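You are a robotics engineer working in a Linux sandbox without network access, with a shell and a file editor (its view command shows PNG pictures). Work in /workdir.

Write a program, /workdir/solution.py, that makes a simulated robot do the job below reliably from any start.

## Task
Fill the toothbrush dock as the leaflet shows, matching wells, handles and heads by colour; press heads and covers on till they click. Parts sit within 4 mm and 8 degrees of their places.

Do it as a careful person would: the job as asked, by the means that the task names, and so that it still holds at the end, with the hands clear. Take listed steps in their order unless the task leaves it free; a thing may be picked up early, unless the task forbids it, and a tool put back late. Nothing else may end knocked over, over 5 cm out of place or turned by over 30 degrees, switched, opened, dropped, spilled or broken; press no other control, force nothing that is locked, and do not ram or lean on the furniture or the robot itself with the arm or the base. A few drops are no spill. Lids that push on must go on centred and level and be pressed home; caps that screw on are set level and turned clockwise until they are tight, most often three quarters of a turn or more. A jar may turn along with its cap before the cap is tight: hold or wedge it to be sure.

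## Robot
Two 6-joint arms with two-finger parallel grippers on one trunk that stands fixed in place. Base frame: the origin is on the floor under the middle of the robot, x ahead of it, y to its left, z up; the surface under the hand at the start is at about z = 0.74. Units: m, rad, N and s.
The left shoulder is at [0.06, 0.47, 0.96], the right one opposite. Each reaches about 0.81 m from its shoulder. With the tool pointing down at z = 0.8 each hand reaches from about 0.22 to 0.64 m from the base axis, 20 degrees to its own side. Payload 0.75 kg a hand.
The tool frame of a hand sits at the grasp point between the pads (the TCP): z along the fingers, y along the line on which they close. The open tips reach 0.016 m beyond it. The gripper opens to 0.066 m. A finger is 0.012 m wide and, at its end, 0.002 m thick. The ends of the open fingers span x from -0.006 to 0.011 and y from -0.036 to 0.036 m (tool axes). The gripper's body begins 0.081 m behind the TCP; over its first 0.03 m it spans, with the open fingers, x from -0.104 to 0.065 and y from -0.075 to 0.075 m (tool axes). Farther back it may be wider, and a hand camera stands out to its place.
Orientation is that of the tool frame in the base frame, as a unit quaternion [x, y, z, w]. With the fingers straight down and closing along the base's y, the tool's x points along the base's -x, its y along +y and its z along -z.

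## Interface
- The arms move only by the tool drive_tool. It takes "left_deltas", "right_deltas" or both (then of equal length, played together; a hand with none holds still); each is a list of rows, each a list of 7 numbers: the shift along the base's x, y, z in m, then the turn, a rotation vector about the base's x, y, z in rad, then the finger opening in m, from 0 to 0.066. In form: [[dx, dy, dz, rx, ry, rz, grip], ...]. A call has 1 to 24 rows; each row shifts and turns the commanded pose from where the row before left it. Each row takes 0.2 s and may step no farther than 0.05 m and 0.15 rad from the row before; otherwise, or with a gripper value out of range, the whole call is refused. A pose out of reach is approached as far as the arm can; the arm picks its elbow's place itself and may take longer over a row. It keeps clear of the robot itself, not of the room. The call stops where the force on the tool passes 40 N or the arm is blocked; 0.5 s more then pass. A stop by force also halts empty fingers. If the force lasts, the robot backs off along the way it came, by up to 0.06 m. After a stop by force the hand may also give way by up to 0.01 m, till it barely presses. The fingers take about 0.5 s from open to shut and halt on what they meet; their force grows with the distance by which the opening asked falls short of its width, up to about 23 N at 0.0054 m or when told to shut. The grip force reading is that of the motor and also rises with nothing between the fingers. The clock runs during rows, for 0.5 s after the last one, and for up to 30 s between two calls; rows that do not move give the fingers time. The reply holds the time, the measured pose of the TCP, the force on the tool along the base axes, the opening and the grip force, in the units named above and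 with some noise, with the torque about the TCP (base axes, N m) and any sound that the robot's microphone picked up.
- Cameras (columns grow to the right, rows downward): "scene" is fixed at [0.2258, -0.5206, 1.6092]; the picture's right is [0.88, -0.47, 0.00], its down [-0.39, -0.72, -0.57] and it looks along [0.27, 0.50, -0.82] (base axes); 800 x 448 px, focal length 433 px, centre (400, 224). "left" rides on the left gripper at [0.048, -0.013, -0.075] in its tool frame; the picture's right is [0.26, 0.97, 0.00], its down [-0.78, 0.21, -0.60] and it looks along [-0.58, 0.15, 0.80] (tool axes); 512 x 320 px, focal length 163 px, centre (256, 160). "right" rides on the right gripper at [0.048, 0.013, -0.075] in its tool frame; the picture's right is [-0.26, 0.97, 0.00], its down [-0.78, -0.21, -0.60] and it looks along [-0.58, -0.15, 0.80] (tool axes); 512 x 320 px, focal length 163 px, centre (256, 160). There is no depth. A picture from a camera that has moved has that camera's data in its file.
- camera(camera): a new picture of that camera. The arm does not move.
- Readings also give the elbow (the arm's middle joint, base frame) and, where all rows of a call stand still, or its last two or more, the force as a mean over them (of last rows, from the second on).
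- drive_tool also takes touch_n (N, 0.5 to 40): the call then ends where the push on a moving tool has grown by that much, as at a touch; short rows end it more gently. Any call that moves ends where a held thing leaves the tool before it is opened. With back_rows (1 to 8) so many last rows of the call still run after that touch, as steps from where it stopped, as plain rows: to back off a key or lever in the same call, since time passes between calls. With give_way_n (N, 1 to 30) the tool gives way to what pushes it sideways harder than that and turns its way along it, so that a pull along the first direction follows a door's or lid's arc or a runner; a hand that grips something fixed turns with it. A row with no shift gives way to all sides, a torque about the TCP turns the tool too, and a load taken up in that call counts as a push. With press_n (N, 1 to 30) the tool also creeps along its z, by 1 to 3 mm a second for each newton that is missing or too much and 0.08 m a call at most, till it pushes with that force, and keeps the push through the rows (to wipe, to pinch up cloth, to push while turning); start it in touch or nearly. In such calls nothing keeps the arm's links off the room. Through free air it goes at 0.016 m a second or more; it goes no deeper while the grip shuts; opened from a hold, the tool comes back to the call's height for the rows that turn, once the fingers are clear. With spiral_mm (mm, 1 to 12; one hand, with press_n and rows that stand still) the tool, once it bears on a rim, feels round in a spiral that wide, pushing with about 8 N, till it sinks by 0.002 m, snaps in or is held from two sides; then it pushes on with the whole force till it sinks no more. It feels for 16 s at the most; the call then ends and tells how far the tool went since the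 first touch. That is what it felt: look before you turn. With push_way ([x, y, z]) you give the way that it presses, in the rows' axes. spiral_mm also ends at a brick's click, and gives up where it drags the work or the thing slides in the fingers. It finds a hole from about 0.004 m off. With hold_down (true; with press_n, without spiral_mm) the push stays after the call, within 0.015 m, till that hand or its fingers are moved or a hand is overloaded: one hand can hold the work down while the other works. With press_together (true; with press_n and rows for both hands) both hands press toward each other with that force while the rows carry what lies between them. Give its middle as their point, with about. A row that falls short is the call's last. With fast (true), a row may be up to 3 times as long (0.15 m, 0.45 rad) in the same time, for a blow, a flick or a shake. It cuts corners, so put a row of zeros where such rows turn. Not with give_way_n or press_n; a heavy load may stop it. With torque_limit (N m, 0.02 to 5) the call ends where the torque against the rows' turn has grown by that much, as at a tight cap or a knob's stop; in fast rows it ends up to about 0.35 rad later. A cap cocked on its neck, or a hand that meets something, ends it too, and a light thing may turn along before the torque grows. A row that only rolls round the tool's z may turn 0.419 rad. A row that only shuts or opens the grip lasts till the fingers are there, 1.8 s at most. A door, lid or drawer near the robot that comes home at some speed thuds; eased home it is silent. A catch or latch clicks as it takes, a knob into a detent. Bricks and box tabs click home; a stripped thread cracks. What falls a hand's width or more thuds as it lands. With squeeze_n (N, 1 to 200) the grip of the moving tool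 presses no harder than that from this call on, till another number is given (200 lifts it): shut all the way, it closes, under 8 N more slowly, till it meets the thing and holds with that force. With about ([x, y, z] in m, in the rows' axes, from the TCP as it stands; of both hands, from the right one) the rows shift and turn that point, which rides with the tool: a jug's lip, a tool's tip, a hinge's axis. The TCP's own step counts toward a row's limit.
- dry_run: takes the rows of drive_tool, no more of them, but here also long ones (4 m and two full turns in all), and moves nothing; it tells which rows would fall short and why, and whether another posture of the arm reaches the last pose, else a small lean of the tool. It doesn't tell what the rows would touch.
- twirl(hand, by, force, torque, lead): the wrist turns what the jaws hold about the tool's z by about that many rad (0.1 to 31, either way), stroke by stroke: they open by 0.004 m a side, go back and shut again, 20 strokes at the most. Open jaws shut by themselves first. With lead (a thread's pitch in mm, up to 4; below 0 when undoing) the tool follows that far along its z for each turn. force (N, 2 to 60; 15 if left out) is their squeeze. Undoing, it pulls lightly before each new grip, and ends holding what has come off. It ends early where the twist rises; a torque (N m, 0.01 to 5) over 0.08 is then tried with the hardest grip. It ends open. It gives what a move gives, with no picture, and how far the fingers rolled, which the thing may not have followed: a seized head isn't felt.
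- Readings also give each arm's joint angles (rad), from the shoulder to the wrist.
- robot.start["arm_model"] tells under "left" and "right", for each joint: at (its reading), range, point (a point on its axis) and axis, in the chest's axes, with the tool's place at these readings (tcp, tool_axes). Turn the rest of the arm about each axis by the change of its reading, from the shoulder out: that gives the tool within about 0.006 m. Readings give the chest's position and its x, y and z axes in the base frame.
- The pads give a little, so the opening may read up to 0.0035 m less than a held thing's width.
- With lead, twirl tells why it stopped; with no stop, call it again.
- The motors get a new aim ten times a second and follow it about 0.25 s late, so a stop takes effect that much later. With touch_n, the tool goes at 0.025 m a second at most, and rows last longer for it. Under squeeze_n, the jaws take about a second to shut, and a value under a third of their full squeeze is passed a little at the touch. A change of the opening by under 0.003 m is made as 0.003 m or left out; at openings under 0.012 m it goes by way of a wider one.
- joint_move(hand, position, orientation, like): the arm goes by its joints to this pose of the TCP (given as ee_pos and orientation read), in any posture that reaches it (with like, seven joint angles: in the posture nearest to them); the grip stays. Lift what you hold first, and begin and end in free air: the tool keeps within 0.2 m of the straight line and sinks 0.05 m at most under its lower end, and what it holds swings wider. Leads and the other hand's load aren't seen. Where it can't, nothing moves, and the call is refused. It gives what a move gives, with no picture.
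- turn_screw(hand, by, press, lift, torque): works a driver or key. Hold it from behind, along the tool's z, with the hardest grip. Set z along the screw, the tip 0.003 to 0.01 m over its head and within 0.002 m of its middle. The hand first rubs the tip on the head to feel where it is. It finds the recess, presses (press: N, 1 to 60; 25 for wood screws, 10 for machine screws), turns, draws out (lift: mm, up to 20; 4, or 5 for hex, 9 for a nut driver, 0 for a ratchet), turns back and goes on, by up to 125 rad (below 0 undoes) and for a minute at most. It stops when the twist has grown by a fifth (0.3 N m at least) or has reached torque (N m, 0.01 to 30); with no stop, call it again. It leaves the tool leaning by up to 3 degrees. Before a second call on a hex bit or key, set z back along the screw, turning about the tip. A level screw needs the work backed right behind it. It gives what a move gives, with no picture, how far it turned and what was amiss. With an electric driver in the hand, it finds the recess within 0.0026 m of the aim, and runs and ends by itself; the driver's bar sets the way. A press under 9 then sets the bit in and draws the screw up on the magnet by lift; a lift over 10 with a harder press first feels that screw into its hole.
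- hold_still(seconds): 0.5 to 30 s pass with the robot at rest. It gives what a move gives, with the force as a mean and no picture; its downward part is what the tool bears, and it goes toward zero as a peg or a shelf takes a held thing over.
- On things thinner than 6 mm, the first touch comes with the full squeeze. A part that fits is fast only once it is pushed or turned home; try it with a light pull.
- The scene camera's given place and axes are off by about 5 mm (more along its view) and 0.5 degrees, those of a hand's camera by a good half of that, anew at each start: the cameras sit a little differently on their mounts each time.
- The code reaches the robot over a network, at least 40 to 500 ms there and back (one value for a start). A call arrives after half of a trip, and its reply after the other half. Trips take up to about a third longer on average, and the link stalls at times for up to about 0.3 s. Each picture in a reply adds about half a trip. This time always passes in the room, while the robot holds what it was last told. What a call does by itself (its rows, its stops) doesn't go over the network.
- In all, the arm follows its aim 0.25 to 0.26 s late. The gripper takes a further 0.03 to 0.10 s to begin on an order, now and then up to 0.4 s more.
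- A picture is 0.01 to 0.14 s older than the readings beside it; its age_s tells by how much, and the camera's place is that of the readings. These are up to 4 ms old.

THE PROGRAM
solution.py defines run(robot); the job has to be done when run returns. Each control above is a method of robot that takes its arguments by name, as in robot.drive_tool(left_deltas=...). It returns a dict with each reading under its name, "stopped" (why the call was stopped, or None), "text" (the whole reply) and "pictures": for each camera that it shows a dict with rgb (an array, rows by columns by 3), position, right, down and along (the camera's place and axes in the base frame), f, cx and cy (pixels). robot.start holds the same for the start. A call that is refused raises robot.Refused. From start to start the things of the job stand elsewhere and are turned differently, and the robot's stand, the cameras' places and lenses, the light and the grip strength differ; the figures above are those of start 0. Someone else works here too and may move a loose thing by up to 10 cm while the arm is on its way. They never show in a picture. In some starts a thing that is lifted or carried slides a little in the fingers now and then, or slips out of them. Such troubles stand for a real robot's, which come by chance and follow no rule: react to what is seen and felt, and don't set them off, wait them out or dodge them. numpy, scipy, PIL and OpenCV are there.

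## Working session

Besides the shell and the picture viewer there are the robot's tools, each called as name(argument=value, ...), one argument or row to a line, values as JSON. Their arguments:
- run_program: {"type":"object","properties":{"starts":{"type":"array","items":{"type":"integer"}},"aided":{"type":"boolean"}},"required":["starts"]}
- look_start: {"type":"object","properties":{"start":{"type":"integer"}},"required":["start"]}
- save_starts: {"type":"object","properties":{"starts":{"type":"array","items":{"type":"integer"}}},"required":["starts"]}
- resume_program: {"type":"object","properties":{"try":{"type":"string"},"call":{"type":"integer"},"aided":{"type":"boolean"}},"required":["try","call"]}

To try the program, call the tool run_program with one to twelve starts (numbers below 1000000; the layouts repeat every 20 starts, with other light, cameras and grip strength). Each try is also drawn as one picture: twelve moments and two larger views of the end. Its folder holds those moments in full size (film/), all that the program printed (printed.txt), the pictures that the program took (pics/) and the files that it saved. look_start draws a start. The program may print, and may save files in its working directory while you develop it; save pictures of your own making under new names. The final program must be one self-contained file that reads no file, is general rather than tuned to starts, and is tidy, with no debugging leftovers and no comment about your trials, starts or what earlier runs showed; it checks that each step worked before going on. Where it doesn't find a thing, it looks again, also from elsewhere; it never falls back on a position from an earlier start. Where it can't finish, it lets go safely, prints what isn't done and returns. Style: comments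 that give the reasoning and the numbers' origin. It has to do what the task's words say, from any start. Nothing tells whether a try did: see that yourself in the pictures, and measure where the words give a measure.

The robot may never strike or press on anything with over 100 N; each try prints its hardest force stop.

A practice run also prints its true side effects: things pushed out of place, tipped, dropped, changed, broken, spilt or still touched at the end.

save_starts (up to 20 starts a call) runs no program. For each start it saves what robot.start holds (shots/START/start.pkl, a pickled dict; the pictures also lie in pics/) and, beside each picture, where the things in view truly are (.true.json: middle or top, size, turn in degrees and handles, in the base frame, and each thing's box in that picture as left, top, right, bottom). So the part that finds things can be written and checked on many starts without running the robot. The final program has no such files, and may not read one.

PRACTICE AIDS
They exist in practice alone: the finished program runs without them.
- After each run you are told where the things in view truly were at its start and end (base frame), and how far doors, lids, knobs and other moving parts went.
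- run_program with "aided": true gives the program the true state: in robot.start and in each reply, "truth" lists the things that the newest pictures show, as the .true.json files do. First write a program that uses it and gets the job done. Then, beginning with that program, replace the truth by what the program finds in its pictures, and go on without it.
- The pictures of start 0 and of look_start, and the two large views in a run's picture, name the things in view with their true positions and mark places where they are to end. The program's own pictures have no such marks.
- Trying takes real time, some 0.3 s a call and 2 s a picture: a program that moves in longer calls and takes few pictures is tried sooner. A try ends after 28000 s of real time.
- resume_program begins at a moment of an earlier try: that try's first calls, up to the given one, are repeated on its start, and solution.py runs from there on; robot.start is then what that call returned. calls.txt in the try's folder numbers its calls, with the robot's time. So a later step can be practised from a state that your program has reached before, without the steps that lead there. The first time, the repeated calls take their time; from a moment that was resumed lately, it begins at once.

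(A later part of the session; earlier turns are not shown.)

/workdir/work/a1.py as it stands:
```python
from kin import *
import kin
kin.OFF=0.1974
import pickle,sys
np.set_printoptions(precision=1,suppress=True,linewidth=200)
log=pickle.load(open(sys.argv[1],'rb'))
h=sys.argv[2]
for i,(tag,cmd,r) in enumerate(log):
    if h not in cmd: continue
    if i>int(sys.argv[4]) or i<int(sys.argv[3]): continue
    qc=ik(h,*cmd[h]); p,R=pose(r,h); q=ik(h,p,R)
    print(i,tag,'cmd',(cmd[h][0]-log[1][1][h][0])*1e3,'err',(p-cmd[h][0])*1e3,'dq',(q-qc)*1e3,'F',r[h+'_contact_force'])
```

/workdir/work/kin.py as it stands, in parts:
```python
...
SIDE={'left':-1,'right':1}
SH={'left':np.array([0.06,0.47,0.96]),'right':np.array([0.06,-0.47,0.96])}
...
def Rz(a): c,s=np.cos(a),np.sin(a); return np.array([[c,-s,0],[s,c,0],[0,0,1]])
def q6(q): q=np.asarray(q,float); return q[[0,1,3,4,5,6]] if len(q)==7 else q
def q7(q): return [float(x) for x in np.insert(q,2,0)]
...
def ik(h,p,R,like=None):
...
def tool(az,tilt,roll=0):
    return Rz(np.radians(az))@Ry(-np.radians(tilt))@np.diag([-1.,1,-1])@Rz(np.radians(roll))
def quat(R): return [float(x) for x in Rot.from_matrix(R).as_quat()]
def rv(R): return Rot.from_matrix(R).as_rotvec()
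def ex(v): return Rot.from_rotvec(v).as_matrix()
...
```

```bash
cd /workdir/work && cat > a2.py <<'E'
from kin import *
import pickle,sys
np.set_printoptions(precision=1,suppress=True,linewidth=200)
for f in sys.argv[1:]:
  log=pickle.load(open(f,'rb'))
  for h in SIDE:
    Q=[];D=[]
    for i,(tag,cmd,r) in enumerate(log[1:]):
        qc=ik(h,*cmd[h]); q=q6(r[h+'_joint angles']); Q.append(q);D.append(q-qc)
    Q=np.array(Q);D=np.array(D)*1e3;M=np.diff(Q,axis=0)*1e3;D=D[1:]
    print(f,h,Q[0].round(2).tolist())
    for j in range(6):
        s=''
        for name,sel in(('small',np.arange(len(M))<126),('rand0',(np.arange(len(M))>=126)&(np.arange(len(M))%2==0)),('rand2',(np.arange(len(M))>=126)&(np.arange(len(M))%2==1))):
            a=D[sel&(M[:,j]>3),j];b=D[sel&(M[:,j]<-3),j]
            s+=' | %s +: %.1f±%.1f -: %.1f±%.1f'%(name,a.mean(),a.std(),b.mean(),b.std())
        print('  j',j,s)
E
python3 a2.py ../runs/004_start1/log.pkl ../runs/004_start2/log.pkl; python3 a1.py ../runs/004_start1/log.pkl right 84 88
```

```text
../runs/004_start1/log.pkl left [0.61, 0.03, 2.01, 0.02, 0.35, -0.03]
  j 0  | small +: -5.1±1.4 -: 3.4±1.6 | rand0 +: -3.2±1.5 -: 2.5±2.3 | rand2 +: -4.8±1.5 -: 2.9±1.8
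  j 1  | small +: 6.7±1.6 -: 26.4±1.5 | rand0 +: 5.3±2.2 -: 26.0±2.3 | rand2 +: 7.1±1.5 -: 25.8±3.2
  j 2  | small +: 1.2±2.9 -: 18.3±2.7 | rand0 +: 0.6±4.3 -: 19.7±3.2 | rand2 +: -1.2±5.8 -: 18.1±3.2
  j 3  | small +: 2.0±8.2 -: 6.8±6.1 | rand0 +: -6.3±8.0 -: 5.9±6.9 | rand2 +: -0.9±9.3 -: 8.3±7.4
  j 4  | small +: -0.6±3.1 -: 4.3±4.1 | rand0 +: -1.6±3.4 -: 8.6±4.4 | rand2 +: 1.7±3.2 -: 8.8±5.8
  j 5  | small +: -11.9±7.5 -: -2.5±9.0 | rand0 +: -8.2±8.7 -: 6.6±8.8 | rand2 +: -10.7±7.1 -: 2.8±9.1
../runs/004_start1/log.pkl right [0.61, 0.03, 2.0, 0.01, 0.36, -0.02]
  j 0  | small +: -5.0±2.2 -: 5.5±1.4 | rand0 +: -1.8±2.0 -: 4.8±2.6 | rand2 +: -3.6±2.5 -: 5.2±2.8
  j 1  | small +: 6.6±1.6 -: 26.4±1.1 | rand0 +: 6.4±2.0 -: 27.4±3.1 | rand2 +: 7.0±3.0 -: 25.6±1.8
  j 2  | small +: 0.4±2.3 -: 18.3±2.1 | rand0 +: -4.3±4.0 -: 21.6±3.3 | rand2 +: 1.3±4.2 -: 14.9±4.9
  j 3  | small +: -8.6±4.8 -: -0.1±8.3 | rand0 +: -10.1±11.0 -: 10.9±8.1 | rand2 +: -6.2±9.7 -: 3.3±9.7
  j 4  | small +: 2.4±3.8 -: 8.2±4.3 | rand0 +: 0.2±4.7 -: 10.6±4.6 | rand2 +: 3.7±3.3 -: 9.5±4.5
  j 5  | small +: -4.3±7.6 -: 8.2±6.1 | rand0 +: -9.8±7.8 -: 11.4±12.8 | rand2 +: -5.8±9.8 -: 8.4±9.3
../runs/004_start2/log.pkl left [0.61, 0.03, 2.01, 0.0, 0.35, -0.01]
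  j 0  | small +: -5.1±1.5 -: 3.5±1.2 | rand0 +: -2.5±2.2 -: 3.6±2.2 | rand2 +: -2.1±1.9 -: 2.7±2.8
  j 1  | small +: 7.9±1.2 -: 26.2±1.7 | rand0 +: 5.8±3.9 -: 28.8±1.5 | rand2 +: 8.8±3.9 -: 24.6±2.4
  j 2  | small +: -1.6±1.9 -: 18.5±1.9 | rand0 +: -2.7±2.2 -: 23.1±5.9 | rand2 +: 2.6±3.1 -: 17.3±5.3
  j 3  | small +: -0.8±7.6 -: 5.5±5.7 | rand0 +: -4.3±9.1 -: 5.2±5.8 | rand2 +: -3.3±7.2 -: -1.6±5.8
  j 4  | small +: 1.1±3.2 -: 7.7±2.6 | rand0 +: -0.9±6.6 -: 8.4±4.3 | rand2 +: 1.7±2.9 -: 4.4±4.6
  j 5  | small +: -10.1±6.5 -: 1.3±6.2 | rand0 +: -5.5±8.1 -: 5.7±8.7 | rand2 +: -0.1±6.8 -: 5.0±9.0
../runs/004_start2/log.pkl right [0.61, 0.03, 2.0, 0.01, 0.35, -0.02]
  j 0  | small +: -5.6±1.7 -: 5.7±1.0 | rand0 +: -4.8±2.4 -: 4.7±1.6 | rand2 +: -3.0±2.5 -: 4.3±1.8
  j 1  | small +: 7.6±1.6 -: 27.8±1.1 | rand0 +: 7.4±2.5 -: 25.8±2.4 | rand2 +: 5.1±2.4 -: 27.6±3.9
  j 2  | small +: -2.1±1.9 -: 17.9±2.0 | rand0 +: 0.8±3.5 -: 21.8±3.0 | rand2 +: 0.2±2.9 -: 19.5±4.2
  j 3  | small +: -5.3±6.4 -: 2.4±8.2 | rand0 +: -4.7±9.1 -: 7.6±9.5 | rand2 +: -2.8±4.1 -: -0.1±8.9
  j 4  | small +: 1.5±2.9 -: 7.1±2.8 | rand0 +: -1.7±4.4 -: 6.7±4.9 | rand2 +: 1.2±4.7 -: 6.7±3.1
  j 5  | small +: -8.6±8.2 -: 6.8±7.8 | rand0 +: -11.1±10.1 -: 7.3±8.7 | rand2 +: -3.3±10.8 -: 7.5±4.7
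84 step cmd [8. 6. 8.] err [ -2.9  -6.5 -11.6] dq [-6.9  4.  23.6 -5.6 -0.5 -1.9] F [-3.7, -2.8, -1.2]
85 step cmd [8. 8. 8.] err [ -3.4  -6.2 -12.4] dq [ -7.    4.7  24.9   3.2  -1.1 -10.9] F [-3.7, -3.3, -0.7]
86 hold cmd [8. 8. 8.] err [ -3.1  -5.8 -11.9] dq [-6.6  5.4 22.1  2.3  1.  -9.7] F [-3.1, -3.4, -0.5]
87 hold cmd [8. 8. 8.] err [ -2.7  -5.5 -11.6] dq [-6.2  6.1 21.1  0.2 -0.4 -7.7] F [-2.6, -1.9, -1.2]
88 hold cmd [8. 8. 8.] err [ -2.5  -5.2 -11.3] dq [-5.8  6.7 19.3 -0.6  0.8 -6.7] F [-2.3, -1.7, 0.0]
```

```bash
cd /workdir
cat > solution.py <<'E'
import sys; sys.path.insert(0,'/workdir/work')
from kin import *
import pickle
def run(robot):
    log=[]; rng=np.random.default_rng(int(robot.start['left_ee_pos'][0]*1e4)); last=[robot.start]
    truth={}
    def cam(c):
        r=robot.camera(camera=c)
        for t in r['truth']: truth[(t['name'],tuple(t['centre']))]=t
        log.append((c,{k:v for k,v in last[0].items() if k not in('truth','pictures')},r['pictures'][c]))
    def jm(h,p,R):
        q=ik(h,np.array(p),R)
        if q is None or q[2]<0.5 or abs(q[5])>3 or abs(q[3])>3 or q[1]>1.15: return False
        try: last[0]=robot.joint_move(hand=h,position=list(map(float,p)),orientation=quat(R),like=q7(q))
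        except robot.Refused as e: print(e,p,q); return False
        last[0]=robot.hold_still(seconds=0.5)
        return True
    park=lambda h:jm(h,[0.27,-0.5*SIDE[h],1.05],tool(0,10))
    park('left');park('right');cam('scene')
    for t in robot.start['truth']: truth[(t['name'],tuple(t['centre']))]=t
    dock=np.array([t['centre'] for t in truth.values() if 'dock' in t['name']][0])
    for h in SIDE:
        s=SIDE[h]; n=0
        while n<26:
            aim=dock+rng.uniform(-1,1,3)*[.05,.08,0] if n<18 else np.array([0.52,-0.27*s,0.78])+rng.uniform(-1,1,3)*[.05,.08,0]
            p=np.array([rng.uniform(.3,.58),aim[1]-s*rng.uniform(-.05,.22),rng.uniform(.96,1.03) if h=='left' or n%2 else rng.uniform(.89,.93)])
            if h=='right' and p[1]>0.05: p[2]=max(p[2],.96)
            az=np.degrees(np.arctan2(*(p-SH[h])[1::-1]))+rng.uniform(-35,35)
            R=tool(az,rng.uniform(-5,55),rng.choice([0,0,0,rng.uniform(-170,170)]))
            c=p+R@[.048,0,-.075]; d=(aim-c)/np.linalg.norm(aim-c); dt=R.T@d
            if dt@[-.2,0,.98]<np.cos(np.radians(35)) or dt[0]<-0.35: continue
            if min((p+R@[x,y,-.081])[2] for x in(-.104,.065) for y in (-.075,.075))<p[2]-0.0: continue
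            if jm(h,p,R): cam(h); n+=1
        if h=='left':
            if jm(h,[0.62,0.08,0.98],tool(-25,55)): cam(h)
            if jm(h,[0.66,0.06,0.97],tool(-30,60)): cam(h)
        park(h)
    for h in SIDE:
        for w in (0.066,0.04,0.028,0.014,0):
            last[0]=robot.drive_tool(**{h+'_deltas':[[0]*6+[w]]}); cam(h)
    pickle.dump((log,list(truth.values()),{k:v for k,v in robot.start.items()}),open('log.pkl','wb'))
E
```

```text
(no output)
```

run_program(
  starts=[1,14],
  aided=true,
)

```text
start 1: the program ran to its end; ended at 183 s after 191 calls; force stops 0; side effects: none; picture: runs/005_start1/film.png
truly, at the start (base frame, m): toothbrush dock middle [0.514, 0.008, 0.758], turned 37.0 degrees; blue toothbrush handle middle [0.551, 0.297, 0.817], turned -86.0 degrees; pink toothbrush handle middle [0.546, 0.368, 0.817], turned -86.0 degrees; green toothbrush handle middle [0.556, 0.225, 0.817], turned -86.0 degrees; yellow toothbrush handle middle [0.488, 0.256, 0.817], turned -86.0 degrees; toothpaste pump middle [0.489, 0.349, 0.811], turned -50.0 degrees; blue brush head middle [0.487, -0.241, 0.782], turned -87.0 degrees; brush cover middle [0.411, -0.33, 0.753], turned -154.0 degrees; pink brush head middle [0.492, -0.341, 0.782], turned -87.0 degrees; brush cover middle [0.557, -0.421, 0.753], turned 71.0 degrees; green brush head middle [0.485, -0.191, 0.782], turned -87.0 degrees; brush cover middle [0.446, -0.452, 0.753], turned -121.0 degrees; yellow brush head middle [0.49, -0.291, 0.782], turned -87.0 degrees; brush cover middle [0.341, -0.228, 0.753], turned -156.0 degrees; handle board middle [0.518, 0.294, 0.744], turned -86.0 degrees; brush head board middle [0.52, -0.265, 0.749], turned -87.0 degrees
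truly, at the end (base frame, m): toothbrush dock middle [0.514, 0.008, 0.758], turned 37.0 degrees; blue toothbrush handle middle [0.551, 0.297, 0.817], turned -86.0 degrees; pink toothbrush handle middle [0.546, 0.368, 0.817], turned -86.0 degrees; green toothbrush handle middle [0.556, 0.225, 0.817], turned -86.0 degrees; yellow toothbrush handle middle [0.488, 0.256, 0.817], turned -86.0 degrees; toothpaste pump middle [0.489, 0.349, 0.811], turned -50.0 degrees; blue brush head middle [0.487, -0.241, 0.782], turned -87.0 degrees; brush cover middle [0.411, -0.33, 0.753], turned -154.0 degrees; pink brush head middle [0.492, -0.341, 0.782], turned -87.0 degrees; brush cover middle [0.557, -0.421, 0.753], turned 71.0 degrees; green brush head middle [0.485, -0.191, 0.782], turned -87.0 degrees; brush cover middle [0.446, -0.452, 0.753], turned -121.0 degrees; yellow brush head middle [0.49, -0.291, 0.782], turned -87.0 degrees; brush cover middle [0.341, -0.228, 0.753], turned -156.0 degrees; handle board middle [0.518, 0.294, 0.744], turned -86.0 degrees

start 14: the program ran to its end; ended at 179 s after 191 calls; force stops 0; side effects: none; picture: runs/005_start14/film.png
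truly, at the start (base frame, m): toothbrush dock middle [0.494, 0.015, 0.758], turned -35.0 degrees; blue toothbrush handle middle [0.565, 0.321, 0.817], turned -94.0 degrees; pink toothbrush handle middle [0.571, 0.392, 0.817], turned -94.0 degrees; green toothbrush handle middle [0.56, 0.249, 0.817], turned -94.0 degrees; yellow toothbrush handle middle [0.497, 0.29, 0.817], turned -94.0 degrees; toothpaste pump middle [0.51, 0.413, 0.811], turned 113.0 degrees; blue brush head middle [0.491, -0.219, 0.782], turned -99.0 degrees; brush cover middle [0.562, -0.18, 0.79], turned -99.0 degrees; pink brush head middle [0.475, -0.318, 0.782], turned -99.0 degrees; brush cover middle [0.554, -0.23, 0.79], turned -99.0 degrees; green brush head middle [0.499, -0.17, 0.782], turned -99.0 degrees; brush cover middle [0.346, -0.164, 0.753], turned 153.0 degrees; yellow brush head middle [0.483, -0.269, 0.782], turned -99.0 degrees; brush cover middle [0.393, -0.08, 0.753], turned 124.0 degrees; brush head board middle [0.519, -0.249, 0.749], turned -99.0 degrees
truly, at the end (base frame, m): toothbrush dock middle [0.494, 0.015, 0.758], turned -35.0 degrees; blue toothbrush handle middle [0.565, 0.321, 0.817], turned -94.0 degrees; pink toothbrush handle middle [0.571, 0.392, 0.817], turned -94.0 degrees; green toothbrush handle middle [0.56, 0.249, 0.817], turned -94.0 degrees; yellow toothbrush handle middle [0.497, 0.29, 0.817], turned -94.0 degrees; toothpaste pump middle [0.51, 0.413, 0.811], turned 113.0 degrees; blue brush head middle [0.491, -0.219, 0.782], turned -99.0 degrees; brush cover middle [0.562, -0.18, 0.79], turned -99.0 degrees; pink brush head middle [0.475, -0.318, 0.782], turned -99.0 degrees; brush cover middle [0.554, -0.23, 0.79], turned -99.0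 degrees; green brush head middle [0.499, -0.17, 0.782], turned -99.0 degrees; brush cover middle [0.346, -0.164, 0.753], turned 153.0 degrees; yellow brush head middle [0.483, -0.269, 0.782], turned -99.0 degrees; brush cover middle [0.393, -0.08, 0.753], turned 124.0 degrees; handle board middle [0.532, 0.323, 0.744], turned -94.0 degrees
```

```bash
cd /workdir/work && cat > a3.py <<'E'
from kin import *
import pickle,sys,cv2
log,truth,start=pickle.load(open(sys.argv[1],'rb'))
idx=[int(a) for a in sys.argv[2].split(',')]; sc=float(sys.argv[3]); cols=int(sys.argv[4])
ims=[]
def proj(c,P):
    d=np.asarray(P)-c['position']; z=d@c['along']; return np.stack([c['cx']+c['f']*(d@c['right'])/z,c['cy']+c['f']*(d@c['down'])/z],-1)
for i in idx:
    h,r,c=log[i]; im=cv2.resize(c['rgb'][:,:,::-1],None,fx=sc,fy=sc,interpolation=cv2.INTER_CUBIC)
    for t in truth:
        if 'dock' in t['name']:
            y=np.radians(t['yaw']); P=np.array([[-.15,-.04,.018],[.15,-.04,.018],[.15,.04,.018],[-.15,.04,.018]])@Rz(y).T+t['centre']
            if ((P-c['position'])@c['along']>0.01).all(): cv2.polylines(im,[np.int32(proj(c,P)*sc)],True,(0,255,255),1)
    cv2.putText(im,str(i),(4,16),0,.6,(0,255,255),2); ims.append(im)
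while len(ims)%cols: ims.append(ims[0]*0)
cv2.imwrite('z.png',np.vstack([np.hstack(ims[k:k+cols]) for k in range(0,len(ims),cols)]))
print(len(log),[(i,l[0][0]) for i,l in enumerate(log)][25:31])
E
python3 a3.py ../runs/005_start1/log.pkl 1,2,3,4,27,28,29,30,31,32,33,34 1 3
```

```text
65 [(25, 'l'), (26, 'l'), (27, 'l'), (28, 'l'), (29, 'r'), (30, 'r')]
```

View /workdir/work/z.png

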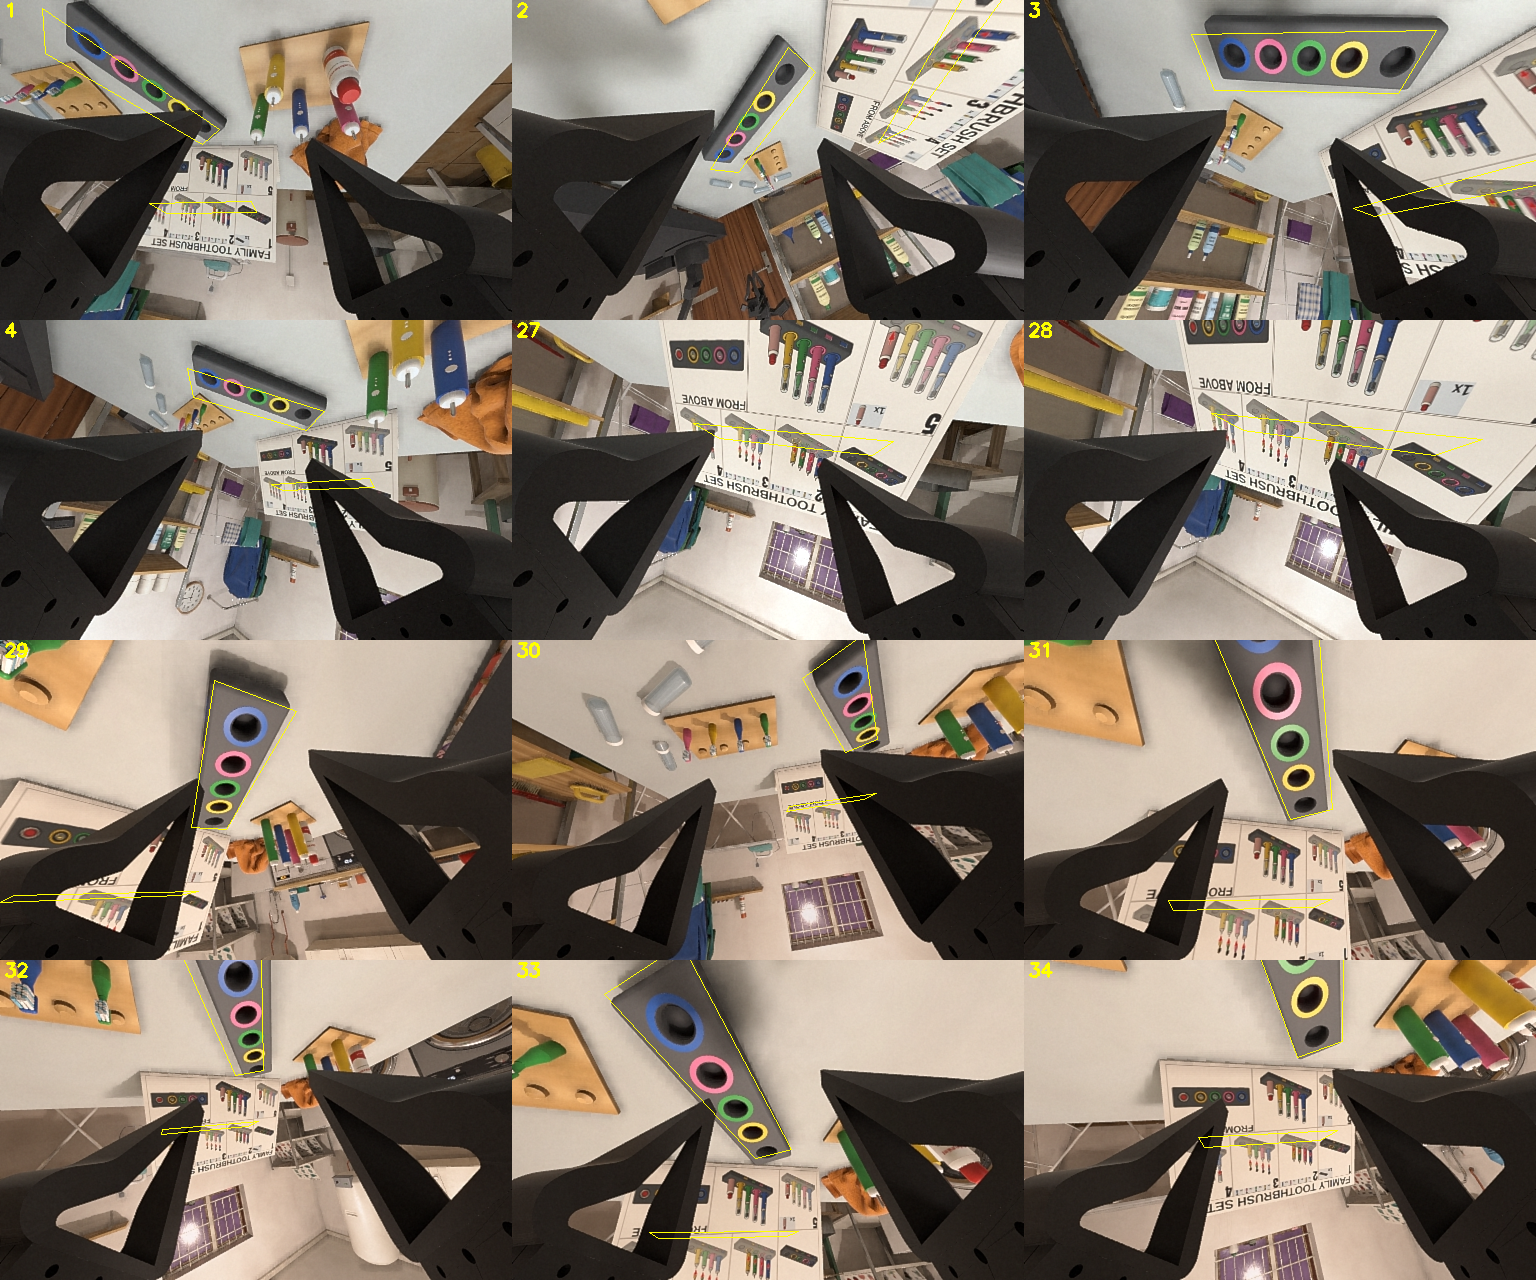

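```bash
cd /workdir/work && python3 -c "
import pickle,cv2,numpy as np
log,truth,start=pickle.load(open('../runs/005_start1/log.pkl','rb'))
for t in truth:
    if not any(k in t['name'] for k in('brush cover','handle','head')): print(t)
l2,truth,start=pickle.load(open('../runs/005_start14/log.pkl','rb'))
for t in truth:
    if not any(k in t['name'] for k in('brush cover','handle','head')): print(t)
a=log[28][2]['rgb'][0:200,130:450][::-1,::-1,::-1]
b=log[27][2]['rgb'][0:200,130:450][::-1,::-1,::-1]
cv2.imwrite('z.png',cv2.resize(np.vstack([a,b]),None,fx=3.5,fy=3.5,interpolation=cv2.INTER_CUBIC))
"
```

```text
{'name': 'toothbrush dock', 'centre': [0.514, 0.008, 0.758], 'size': [0.3, 0.08, 0.036], 'yaw': 37.0, 'tilt': 0, 'foot_top_z': [0.74, 0.776]}
{'name': 'toothpaste pump', 'centre': [0.489, 0.349, 0.811], 'size': [0.034, 0.034, 0.126], 'yaw': -50.0, 'tilt': 0, 'foot_top_z': [0.748, 0.874]}
{'name': 'small orange t-shirt', 'centre': [0.712, 0.396, 0.773], 'corners': [[0.746, 0.283, 0.746], [0.804, 0.385, 0.762], [0.675, 0.487, 0.747], [0.615, 0.383, 0.752]], 'top_z': 0.852, 'own_corners': [[0.647, 0.39, 0.741], [0.695, 0.393, 0.741], [0.745, 0.296, 0.741], [0.658, 0.469, 0.741]], 'lies_open': 0.19, 'neck': [0.792, 0.383, 0.742]}
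{'name': 'toothbrush dock leaflet', 'centre': [0.8, 0.041, 0.873], 'size': [0.42, 0.193, 0.265], 'yaw': -89.0, 'tilt': 0, 'foot_top_z': [0.74, 1.005]}
{'name': 'toothbrush dock', 'centre': [0.494, 0.015, 0.758], 'size': [0.3, 0.08, 0.036], 'yaw': -35.0, 'tilt': 0, 'foot_top_z': [0.74, 0.776]}
{'name': 'toothpaste pump', 'centre': [0.51, 0.413, 0.811], 'size': [0.034, 0.034, 0.126], 'yaw': 113.0, 'tilt': 0, 'foot_top_z': [0.748, 0.874]}
{'name': 'small orange t-shirt', 'centre': [0.712, 0.396, 0.773], 'corners': [[0.746, 0.283, 0.746], [0.804, 0.385, 0.762], [0.674, 0.487, 0.747], [0.615, 0.384, 0.752]], 'top_z': 0.852, 'own_corners': [[0.647, 0.39, 0.741], [0.695, 0.394, 0.741], [0.745, 0.296, 0.741], [0.658, 0.469, 0.741]], 'lies_open': 0.19, 'neck': [0.792, 0.383, 0.742]}
{'name': 'toothbrush dock leaflet', 'centre': [0.804, 0.031, 0.873], 'size': [0.42, 0.193, 0.265], 'yaw': -86.0, 'tilt': 0, 'foot_top_z': [0.74, 1.005]}
```

View /workdir/work/z.png

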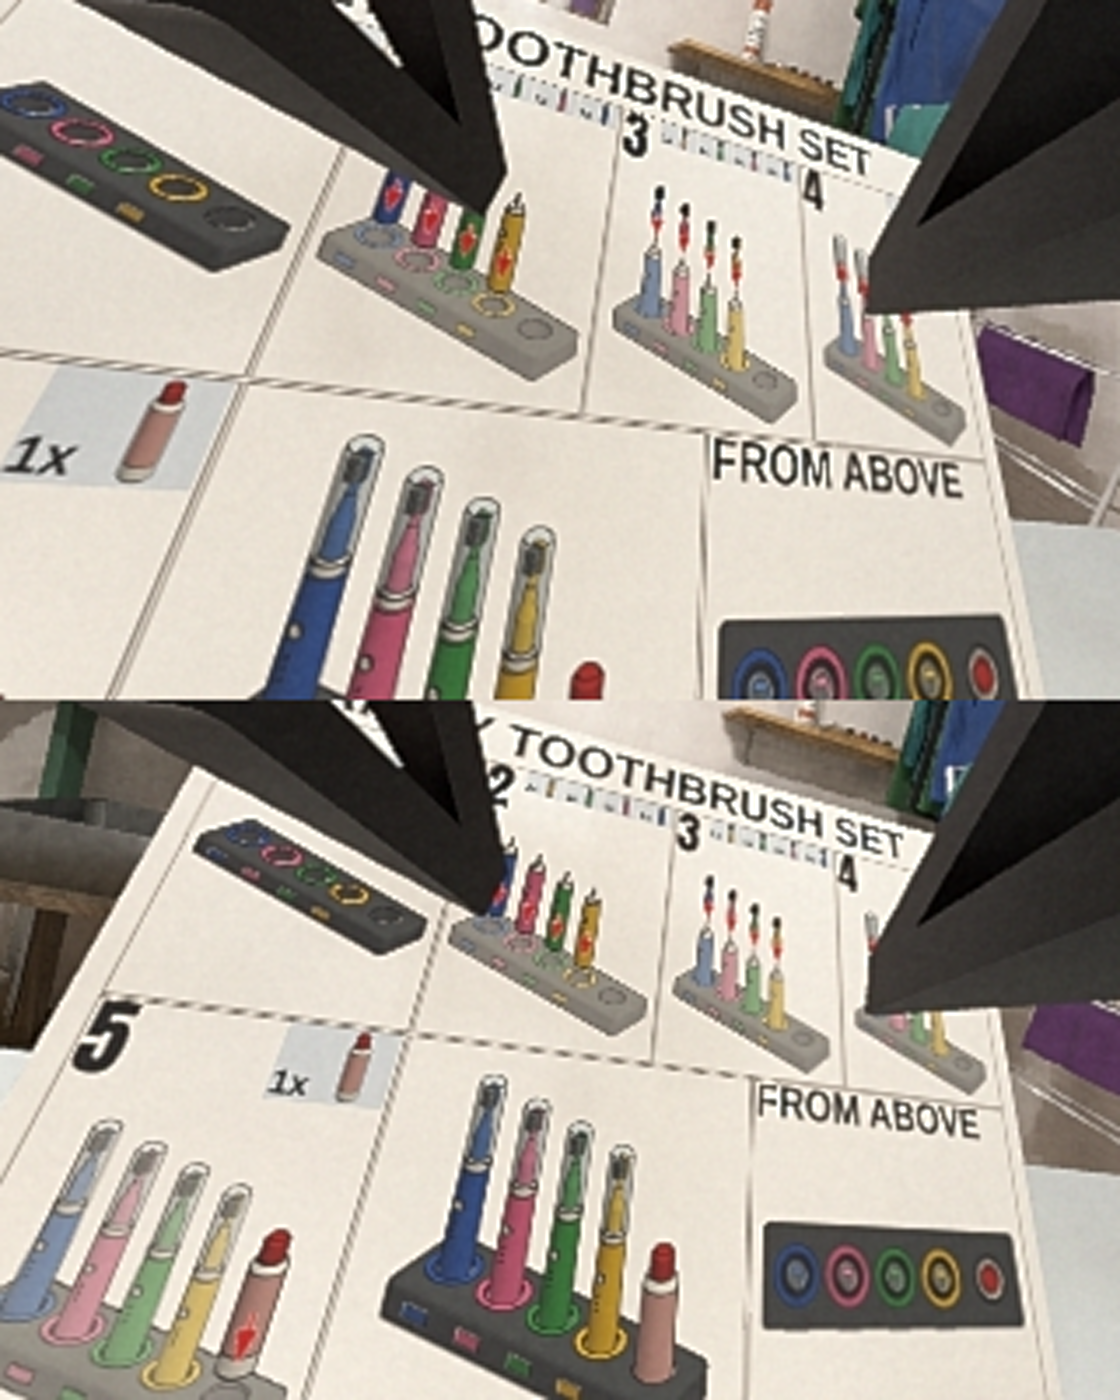

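```bash
cd /workdir
cd work && python3 -c "
import cv2,numpy as np
def cr(f,x0,y0,x1,y1,s):
    a=cv2.imread(f)[y0:y1,x0:x1][::-1,::-1]; a=cv2.resize(a,None,fx=s,fy=s,interpolation=cv2.INTER_CUBIC); return a
P='../runs/003_start0/pics/'
A=[cr(P+'009_left.png',190,20,330,185,5),cr(P+'019_right.png',200,80,365,255,4.7)]
B=[cr(P+'009_left.png',0,0,185,75,4),cr(P+'016_right.png',45,80,225,160,4)]
def row(L):
    h=max(a.shape[0] for a in L); return np.hstack([np.pad(a,((0,h-a.shape[0]),(0,0),(0,0))) for a in L])
a,b=row(A),row(B);w=max(a.shape[1],b.shape[1])
cv2.imwrite('z.png',np.vstack([np.pad(x,((0,0),(0,w-x.shape[1]),(0,0))) for x in(a,b)]))
"
```

```text
(no output)
```

View /workdir/work/z.png

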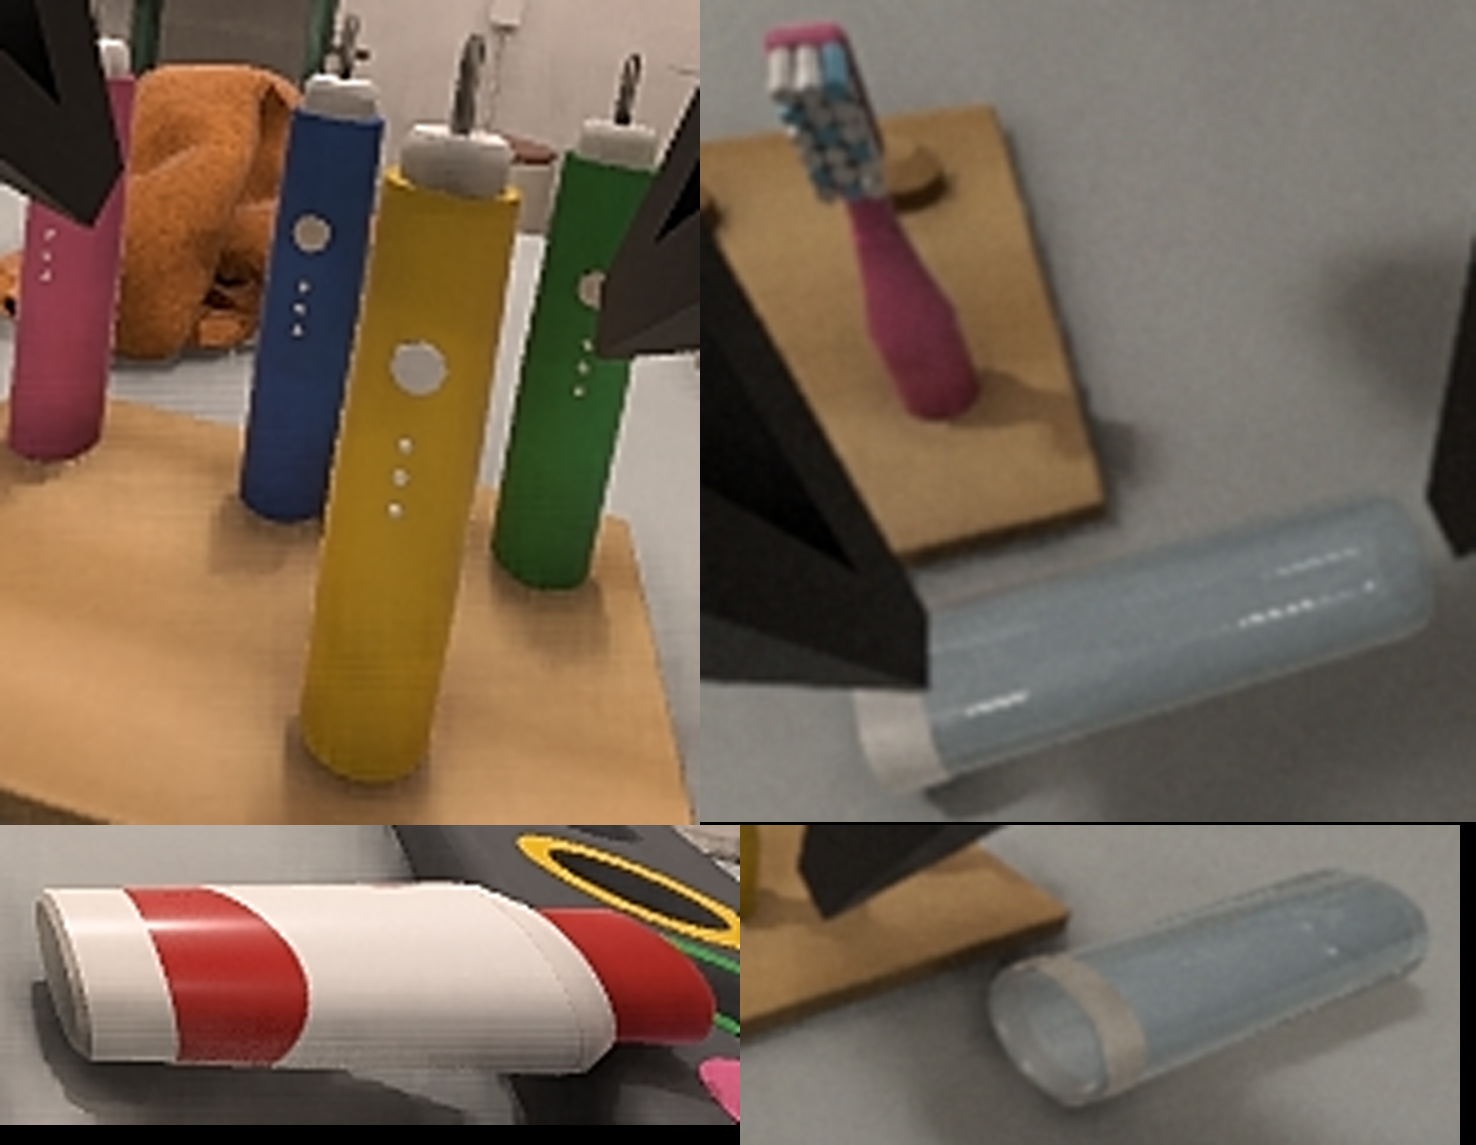

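```bash
cd /workdir/work && cat > v0.py <<'E'
"""dev: contour fitting with free shapes"""
from kin import *
import cv2,pickle
COL=['blue','pink','green','yellow']
def feats(rgb):
    a=np.log(np.maximum(rgb,0)+0.04); return a[...,0]-a[...,1],a[...,2]-a[...,1],a.mean(-1)
def sg(x): return 1/(1+np.exp(-np.clip(x,-30,30)))
def cls(name,rgb):
    u,v,l=feats(rgb)
    if name=='blue': return sg((v-u-.45)/.06)*sg((v-.2)/.05)
    if name=='pink': return sg((u-.3)/.05)*sg((v-.02)/.04)
    if name=='green': return sg((-u-.22)/.05)*sg((-v-.12)/.05)
    if name=='yellow': return sg((-v-.5-np.maximum(u-.22,0)*3)/.06)*sg((u+.1)/.05)*sg((.45-u)/.04)
    if name=='red': return sg((u-.6)/.08)*sg((.12-v)/.04)*sg((v+.35)/.05)
    if name=='white': return sg((l+.7)/.1)*sg((.3-np.hypot(u-.08,v+.05))/.04)
    if name=='cover': return sg((v-u-.09)/.02)*sg((.5-v+u)/.05)*sg((l+.8)/.1)
    if name=='dark': return sg((-.6-l)/.1)*sg((.3-np.hypot(u,v))/.05)
    if name=='black': return sg((-1.35-l)/.1)*sg((.3-np.hypot(u,v))/.05)
    if name=='wood': return sg((u-.15)/.04)*sg((-v-.2)/.04)
class Cam:
    def __init__(s,c):
        s.R=np.stack([c['right'],c['down'],c['along']],1); u,_,vt=np.linalg.svd(s.R); s.R=u@vt
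        s.t=np.array(c['position']); s.f=c['f']; s.c=np.array([c['cx'],c['cy']])-0.5; s.raw=c['rgb']
        s.R0,s.t0=s.R.copy(),s.t.copy()
        g=np.mgrid[.3:.7:40j,-.5:.5:80j].reshape(2,-1).T; u,z=s.proj(np.c_[g,np.full(len(g),.74)])
        h,w=s.raw.shape[:2]; ok=(z>.02)&(u[:,0]>0)&(u[:,0]<w-1)&(u[:,1]>0)&(u[:,1]<h-1)
        px=s.raw[u[ok,1].astype(int),u[ok,0].astype(int)].astype(float)
        px=px[(px.min(1)>.72*px.max(1))&(px.min(1)>55)]
        if len(px)>10: px=px[px.sum(1)>=np.percentile(px.sum(1),40)]
        s.white=np.median(px,0) if len(px)>5 else np.array([170.,170,170])
        s.img=(s.raw/s.white).astype(np.float32)
    def proj(s,X):
        d=(X-s.t)@s.R; z=d[...,2]; return s.c+s.f*d[...,:2]/np.maximum(z,1e-3)[...,None],z
    def grad(s,X,n):
        d=(X-s.t)@s.R; z=d[:,2]
        return np.c_[n,-(n*d[:,:2]).sum(1)/z]@s.R.T*(s.f/z)[:,None]
def frame(a):
    x=np.cross([0,1,0] if abs(a[1])<.9 else [1,0,0],a); x/=np.linalg.norm(x); return np.stack([x,np.cross(a,x),a],1)
def circle(z,r,n,way):
    f=np.arange(n)*2*np.pi/n; e=np.c_[np.cos(f),np.sin(f),0*f]
    return e*r+[0,0,z],np.c_[-e[:,1],e[:,0],0*f],e*way[0]+[0,0,way[1]]
def sides(c,z0,r0,z1,r1,n):
    k=(r1-r0)/(z1-z0); rho=np.hypot(c[0],c[1]); x=(r0+k*(c[2]-z0))/rho
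    if abs(x)>=.98: return np.zeros((0,3)),np.zeros((0,3)),np.zeros((0,3))
    f=np.repeat(np.arctan2(c[1],c[0])+np.array([1,-1])*np.arccos(x),n); t=np.tile((np.arange(n)+.5)/n,2)
    e=np.c_[np.cos(f),np.sin(f),0*f]
    return e*(r0+t*(r1-r0))[:,None]+np.outer(z0+t*(z1-z0),[0,0,1]),e*k+[0,0,1],e
def hits(c,X,z0,r0,z1,r1,slack=3e-4):
    d=X-c; L=np.linalg.norm(d,axis=1); dz=np.where(np.abs(d[:,2])<1e-9,1e-9,d[:,2])
    ta,tb=(z0+slack-c[2])/dz,(z1-slack-c[2])/dz
    lo=np.maximum(np.minimum(ta,tb),0); hi=np.minimum(np.maximum(ta,tb),1-.0005/L)
    k=(r1-r0)/(z1-z0); rc=r0-slack+k*(c[2]-z0)
    A=d[:,0]**2+d[:,1]**2-(k*dz)**2; B=d[:,0]*c[0]+d[:,1]*c[1]-rc*k*dz; Cc=c[0]**2+c[1]**2-rc**2
    tm=np.clip(-B/np.where(A>1e-12,A,1e-12),lo,hi)
    f=lambda t:A*t*t+2*B*t+Cc
    return (hi>lo)&(np.minimum(np.minimum(f(lo),f(hi)),f(tm))<0)
def search(cam,p,n,name,W,noblack=True):
    s=np.arange(-W-3,W+3.01,.5); t=np.c_[-n[:,1],n[:,0]]
    prof=0
    for o in(-.8,0,.8):
        m=((p+o*t)[:,None]+s[None,:,None]*n[:,None]).astype(np.float32)
        prof=prof+cv2.remap(cam.img,m,None,cv2.INTER_CUBIC,borderMode=cv2.BORDER_REPLICATE)/3
    g=np.zeros(prof.shape[:2]); g[:,2:-2]=np.linalg.norm(prof[:,3:-1]+prof[:,4:]*.5-prof[:,1:-3]-prof[:,:-4]*.5,axis=2)
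    P=cls(name,prof); a=np.zeros_like(g); a[:,4:-4]=np.maximum(P[:,:-8],P[:,1:-7])*(1-np.minimum(P[:,8:],P[:,7:-1]))
    if noblack: a[:,4:-4]*=1-cls('black',prof)[:,8:]
    pk=np.zeros_like(g,bool); pk[:,1:-1]=(g[:,1:-1]>=g[:,:-2])&(g[:,1:-1]>g[:,2:])
    sc=pk*a*np.sqrt(g)*np.exp(-.5*(s/W)**2)*(np.abs(s)<=W); k=sc.argmax(1); i=np.arange(len(p)); k=np.clip(k,1,len(s)-2)
    den=g[i,k-1]-2*g[i,k]+g[i,k+1]; off=s[k]+.25*(g[i,k-1]-g[i,k+1])/np.minimum(den,-1e-9)
    return off,(a[i,k]>.35)&(sc[i,k]>0)
E
cat > fit0.py <<'E'
from v0 import *
import sys
np.set_printoptions(precision=2,suppress=True,linewidth=200)
SHAPE=dict(pitch=.052,x0=-.112,ro=.022,ri=.016,zt=.036,hr=.014,hz=.112,hb=0.0,ly=.04,lz=.034)
def things(truth):
    T=[]
    for t in truth:
        if t['name']=='toothbrush dock': T.append(['dock',None,np.array(t['centre'])-[0,0,.018],Rz(np.radians(t['yaw']))])
        elif 'toothbrush handle' in t['name']: T.append(['handle',t['name'].split()[0],np.r_[t['centre'][:2],.748],np.eye(3)])
    return T
def contours(T,cam,S):
    out=[]
    for i,(kind,col,o,R) in enumerate(T):
        c=(cam.t-o)@R; L=[]
        if kind=='dock':
            for k,cn in enumerate(COL):
                for r,w in((S['ro'],1),(S['ri'],-1)):
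                    X,Tn,N=circle(S['zt'],r,24,(w,0)); L.append((X+[S['x0']+k*S['pitch'],0,0],Tn,N,cn,w>0))
        else:
            L.append(sides(c,.006,S['hr'],.105,S['hr'],14)+(col,True))
            X,Tn,N=circle(S['hb'],S['hr'],24,(0,-1)); L.append((X,Tn,N,col,True))
            X,Tn,N=circle(S['hz'],S['hr'],24,(0,1)); L.append((X,Tn,N,'top',True))
        for X,Tn,N,cn,nb in L:
            if cn=='top': continue
            out.append((i,X@R.T+o,Tn@R.T,N@R.T,cn,nb))
    return out
def measure(T,cam,S,W):
    M=[]
    for ci,(i,X,Tn,N,cn,nb) in enumerate(contours(T,cam,S)):
        if not len(X): continue
        p,z=cam.proj(X); h,w=cam.img.shape[:2]; ok=(z>.03)&(p[:,0]>3)&(p[:,0]<w-4)&(p[:,1]>3)&(p[:,1]<h-4)
        for kind,col,o,R in T:
            if kind=='handle': ok&=~hits((cam.t-o)@R,(X-o)@R,0,.014,.12,.014)
        t=cam.proj(X+1e-4*Tn)[0]-p; n=np.c_[-t[:,1],t[:,0]]; n/=np.linalg.norm(n,axis=1,keepdims=True)+1e-12
        sgn=((cam.proj(X+1e-3*N)[0]-p)*n).sum(1); n*=np.sign(sgn)[:,None]
        if T[i][0]=='dock': ok&=np.abs(sgn)*6>2.5
        if not ok.any(): continue
        idx=np.nonzero(ok)[0]; off,good=search(cam,p[ok],n[ok],cn,W,nb)
        if good.any(): M.append((ci,idx[good],X[ok][good],n[ok][good],(p[ok]*n[ok]).sum(1)[good]+off[good]))
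    return M
def pnp(T,cam,S,Ws=(22,14,8,4,2.5,2)):
    for W in Ws:
        M=measure(T,cam,S,W)
        if not M: return None
        X,n,d=[np.concatenate([m[k] for m in M]) for k in(2,3,4)]
        for it in range(4):
            r=(cam.proj(X)[0]*n).sum(1)-d; g=cam.grad(X,n); J=-np.c_[g,np.cross(X-cam.t,g)]
            w=1/(1+(r/(W/4))**2)/max(.5,W/4)**2; P=np.diag([1/.015**2]*3+[1/.07**2]*3); e=np.r_[cam.t-cam.t0,rv(cam.R@cam.R0.T)]
            H=J.T@(J*w[:,None])+P; dx=-np.linalg.solve(H,J.T@(w*r)+P@e); cam.t=cam.t+dx[:3]; cam.R=ex(dx[3:])@cam.R
    return M,r,H
def draw(T,cam,S,sc=2):
    im=cv2.resize(cam.raw[:,:,::-1],None,fx=sc,fy=sc,interpolation=cv2.INTER_CUBIC)
    for i,X,*_ in contours(T,cam,S):
        p,z=cam.proj(X)
        for a in ((p[z>.02]+.5)*sc-.5).round().astype(int): 
            if abs(a).max()<5000: cv2.circle(im,(int(a[0]),int(a[1])),1,(255,255,255),-1)
    return im
if __name__=='__main__':
    log,truth,start=pickle.load(open(sys.argv[1],'rb')); T=things(truth); S=dict(SHAPE)
    cam=Cam(log[0][2]); pnp(T,cam,S,(4,3,2)); 
    # rectified top view of the dock
    for k in (3,29,33):
        cam=Cam(log[k][2]); pnp(T,cam,S); globals().setdefault('ims',[]).append(draw(T,cam,S,2)[:400])
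    cv2.imwrite('z.png',np.vstack(ims))
E
python3 fit0.py ../runs/005_start1/log.pkl
```

```text
(no output)
```

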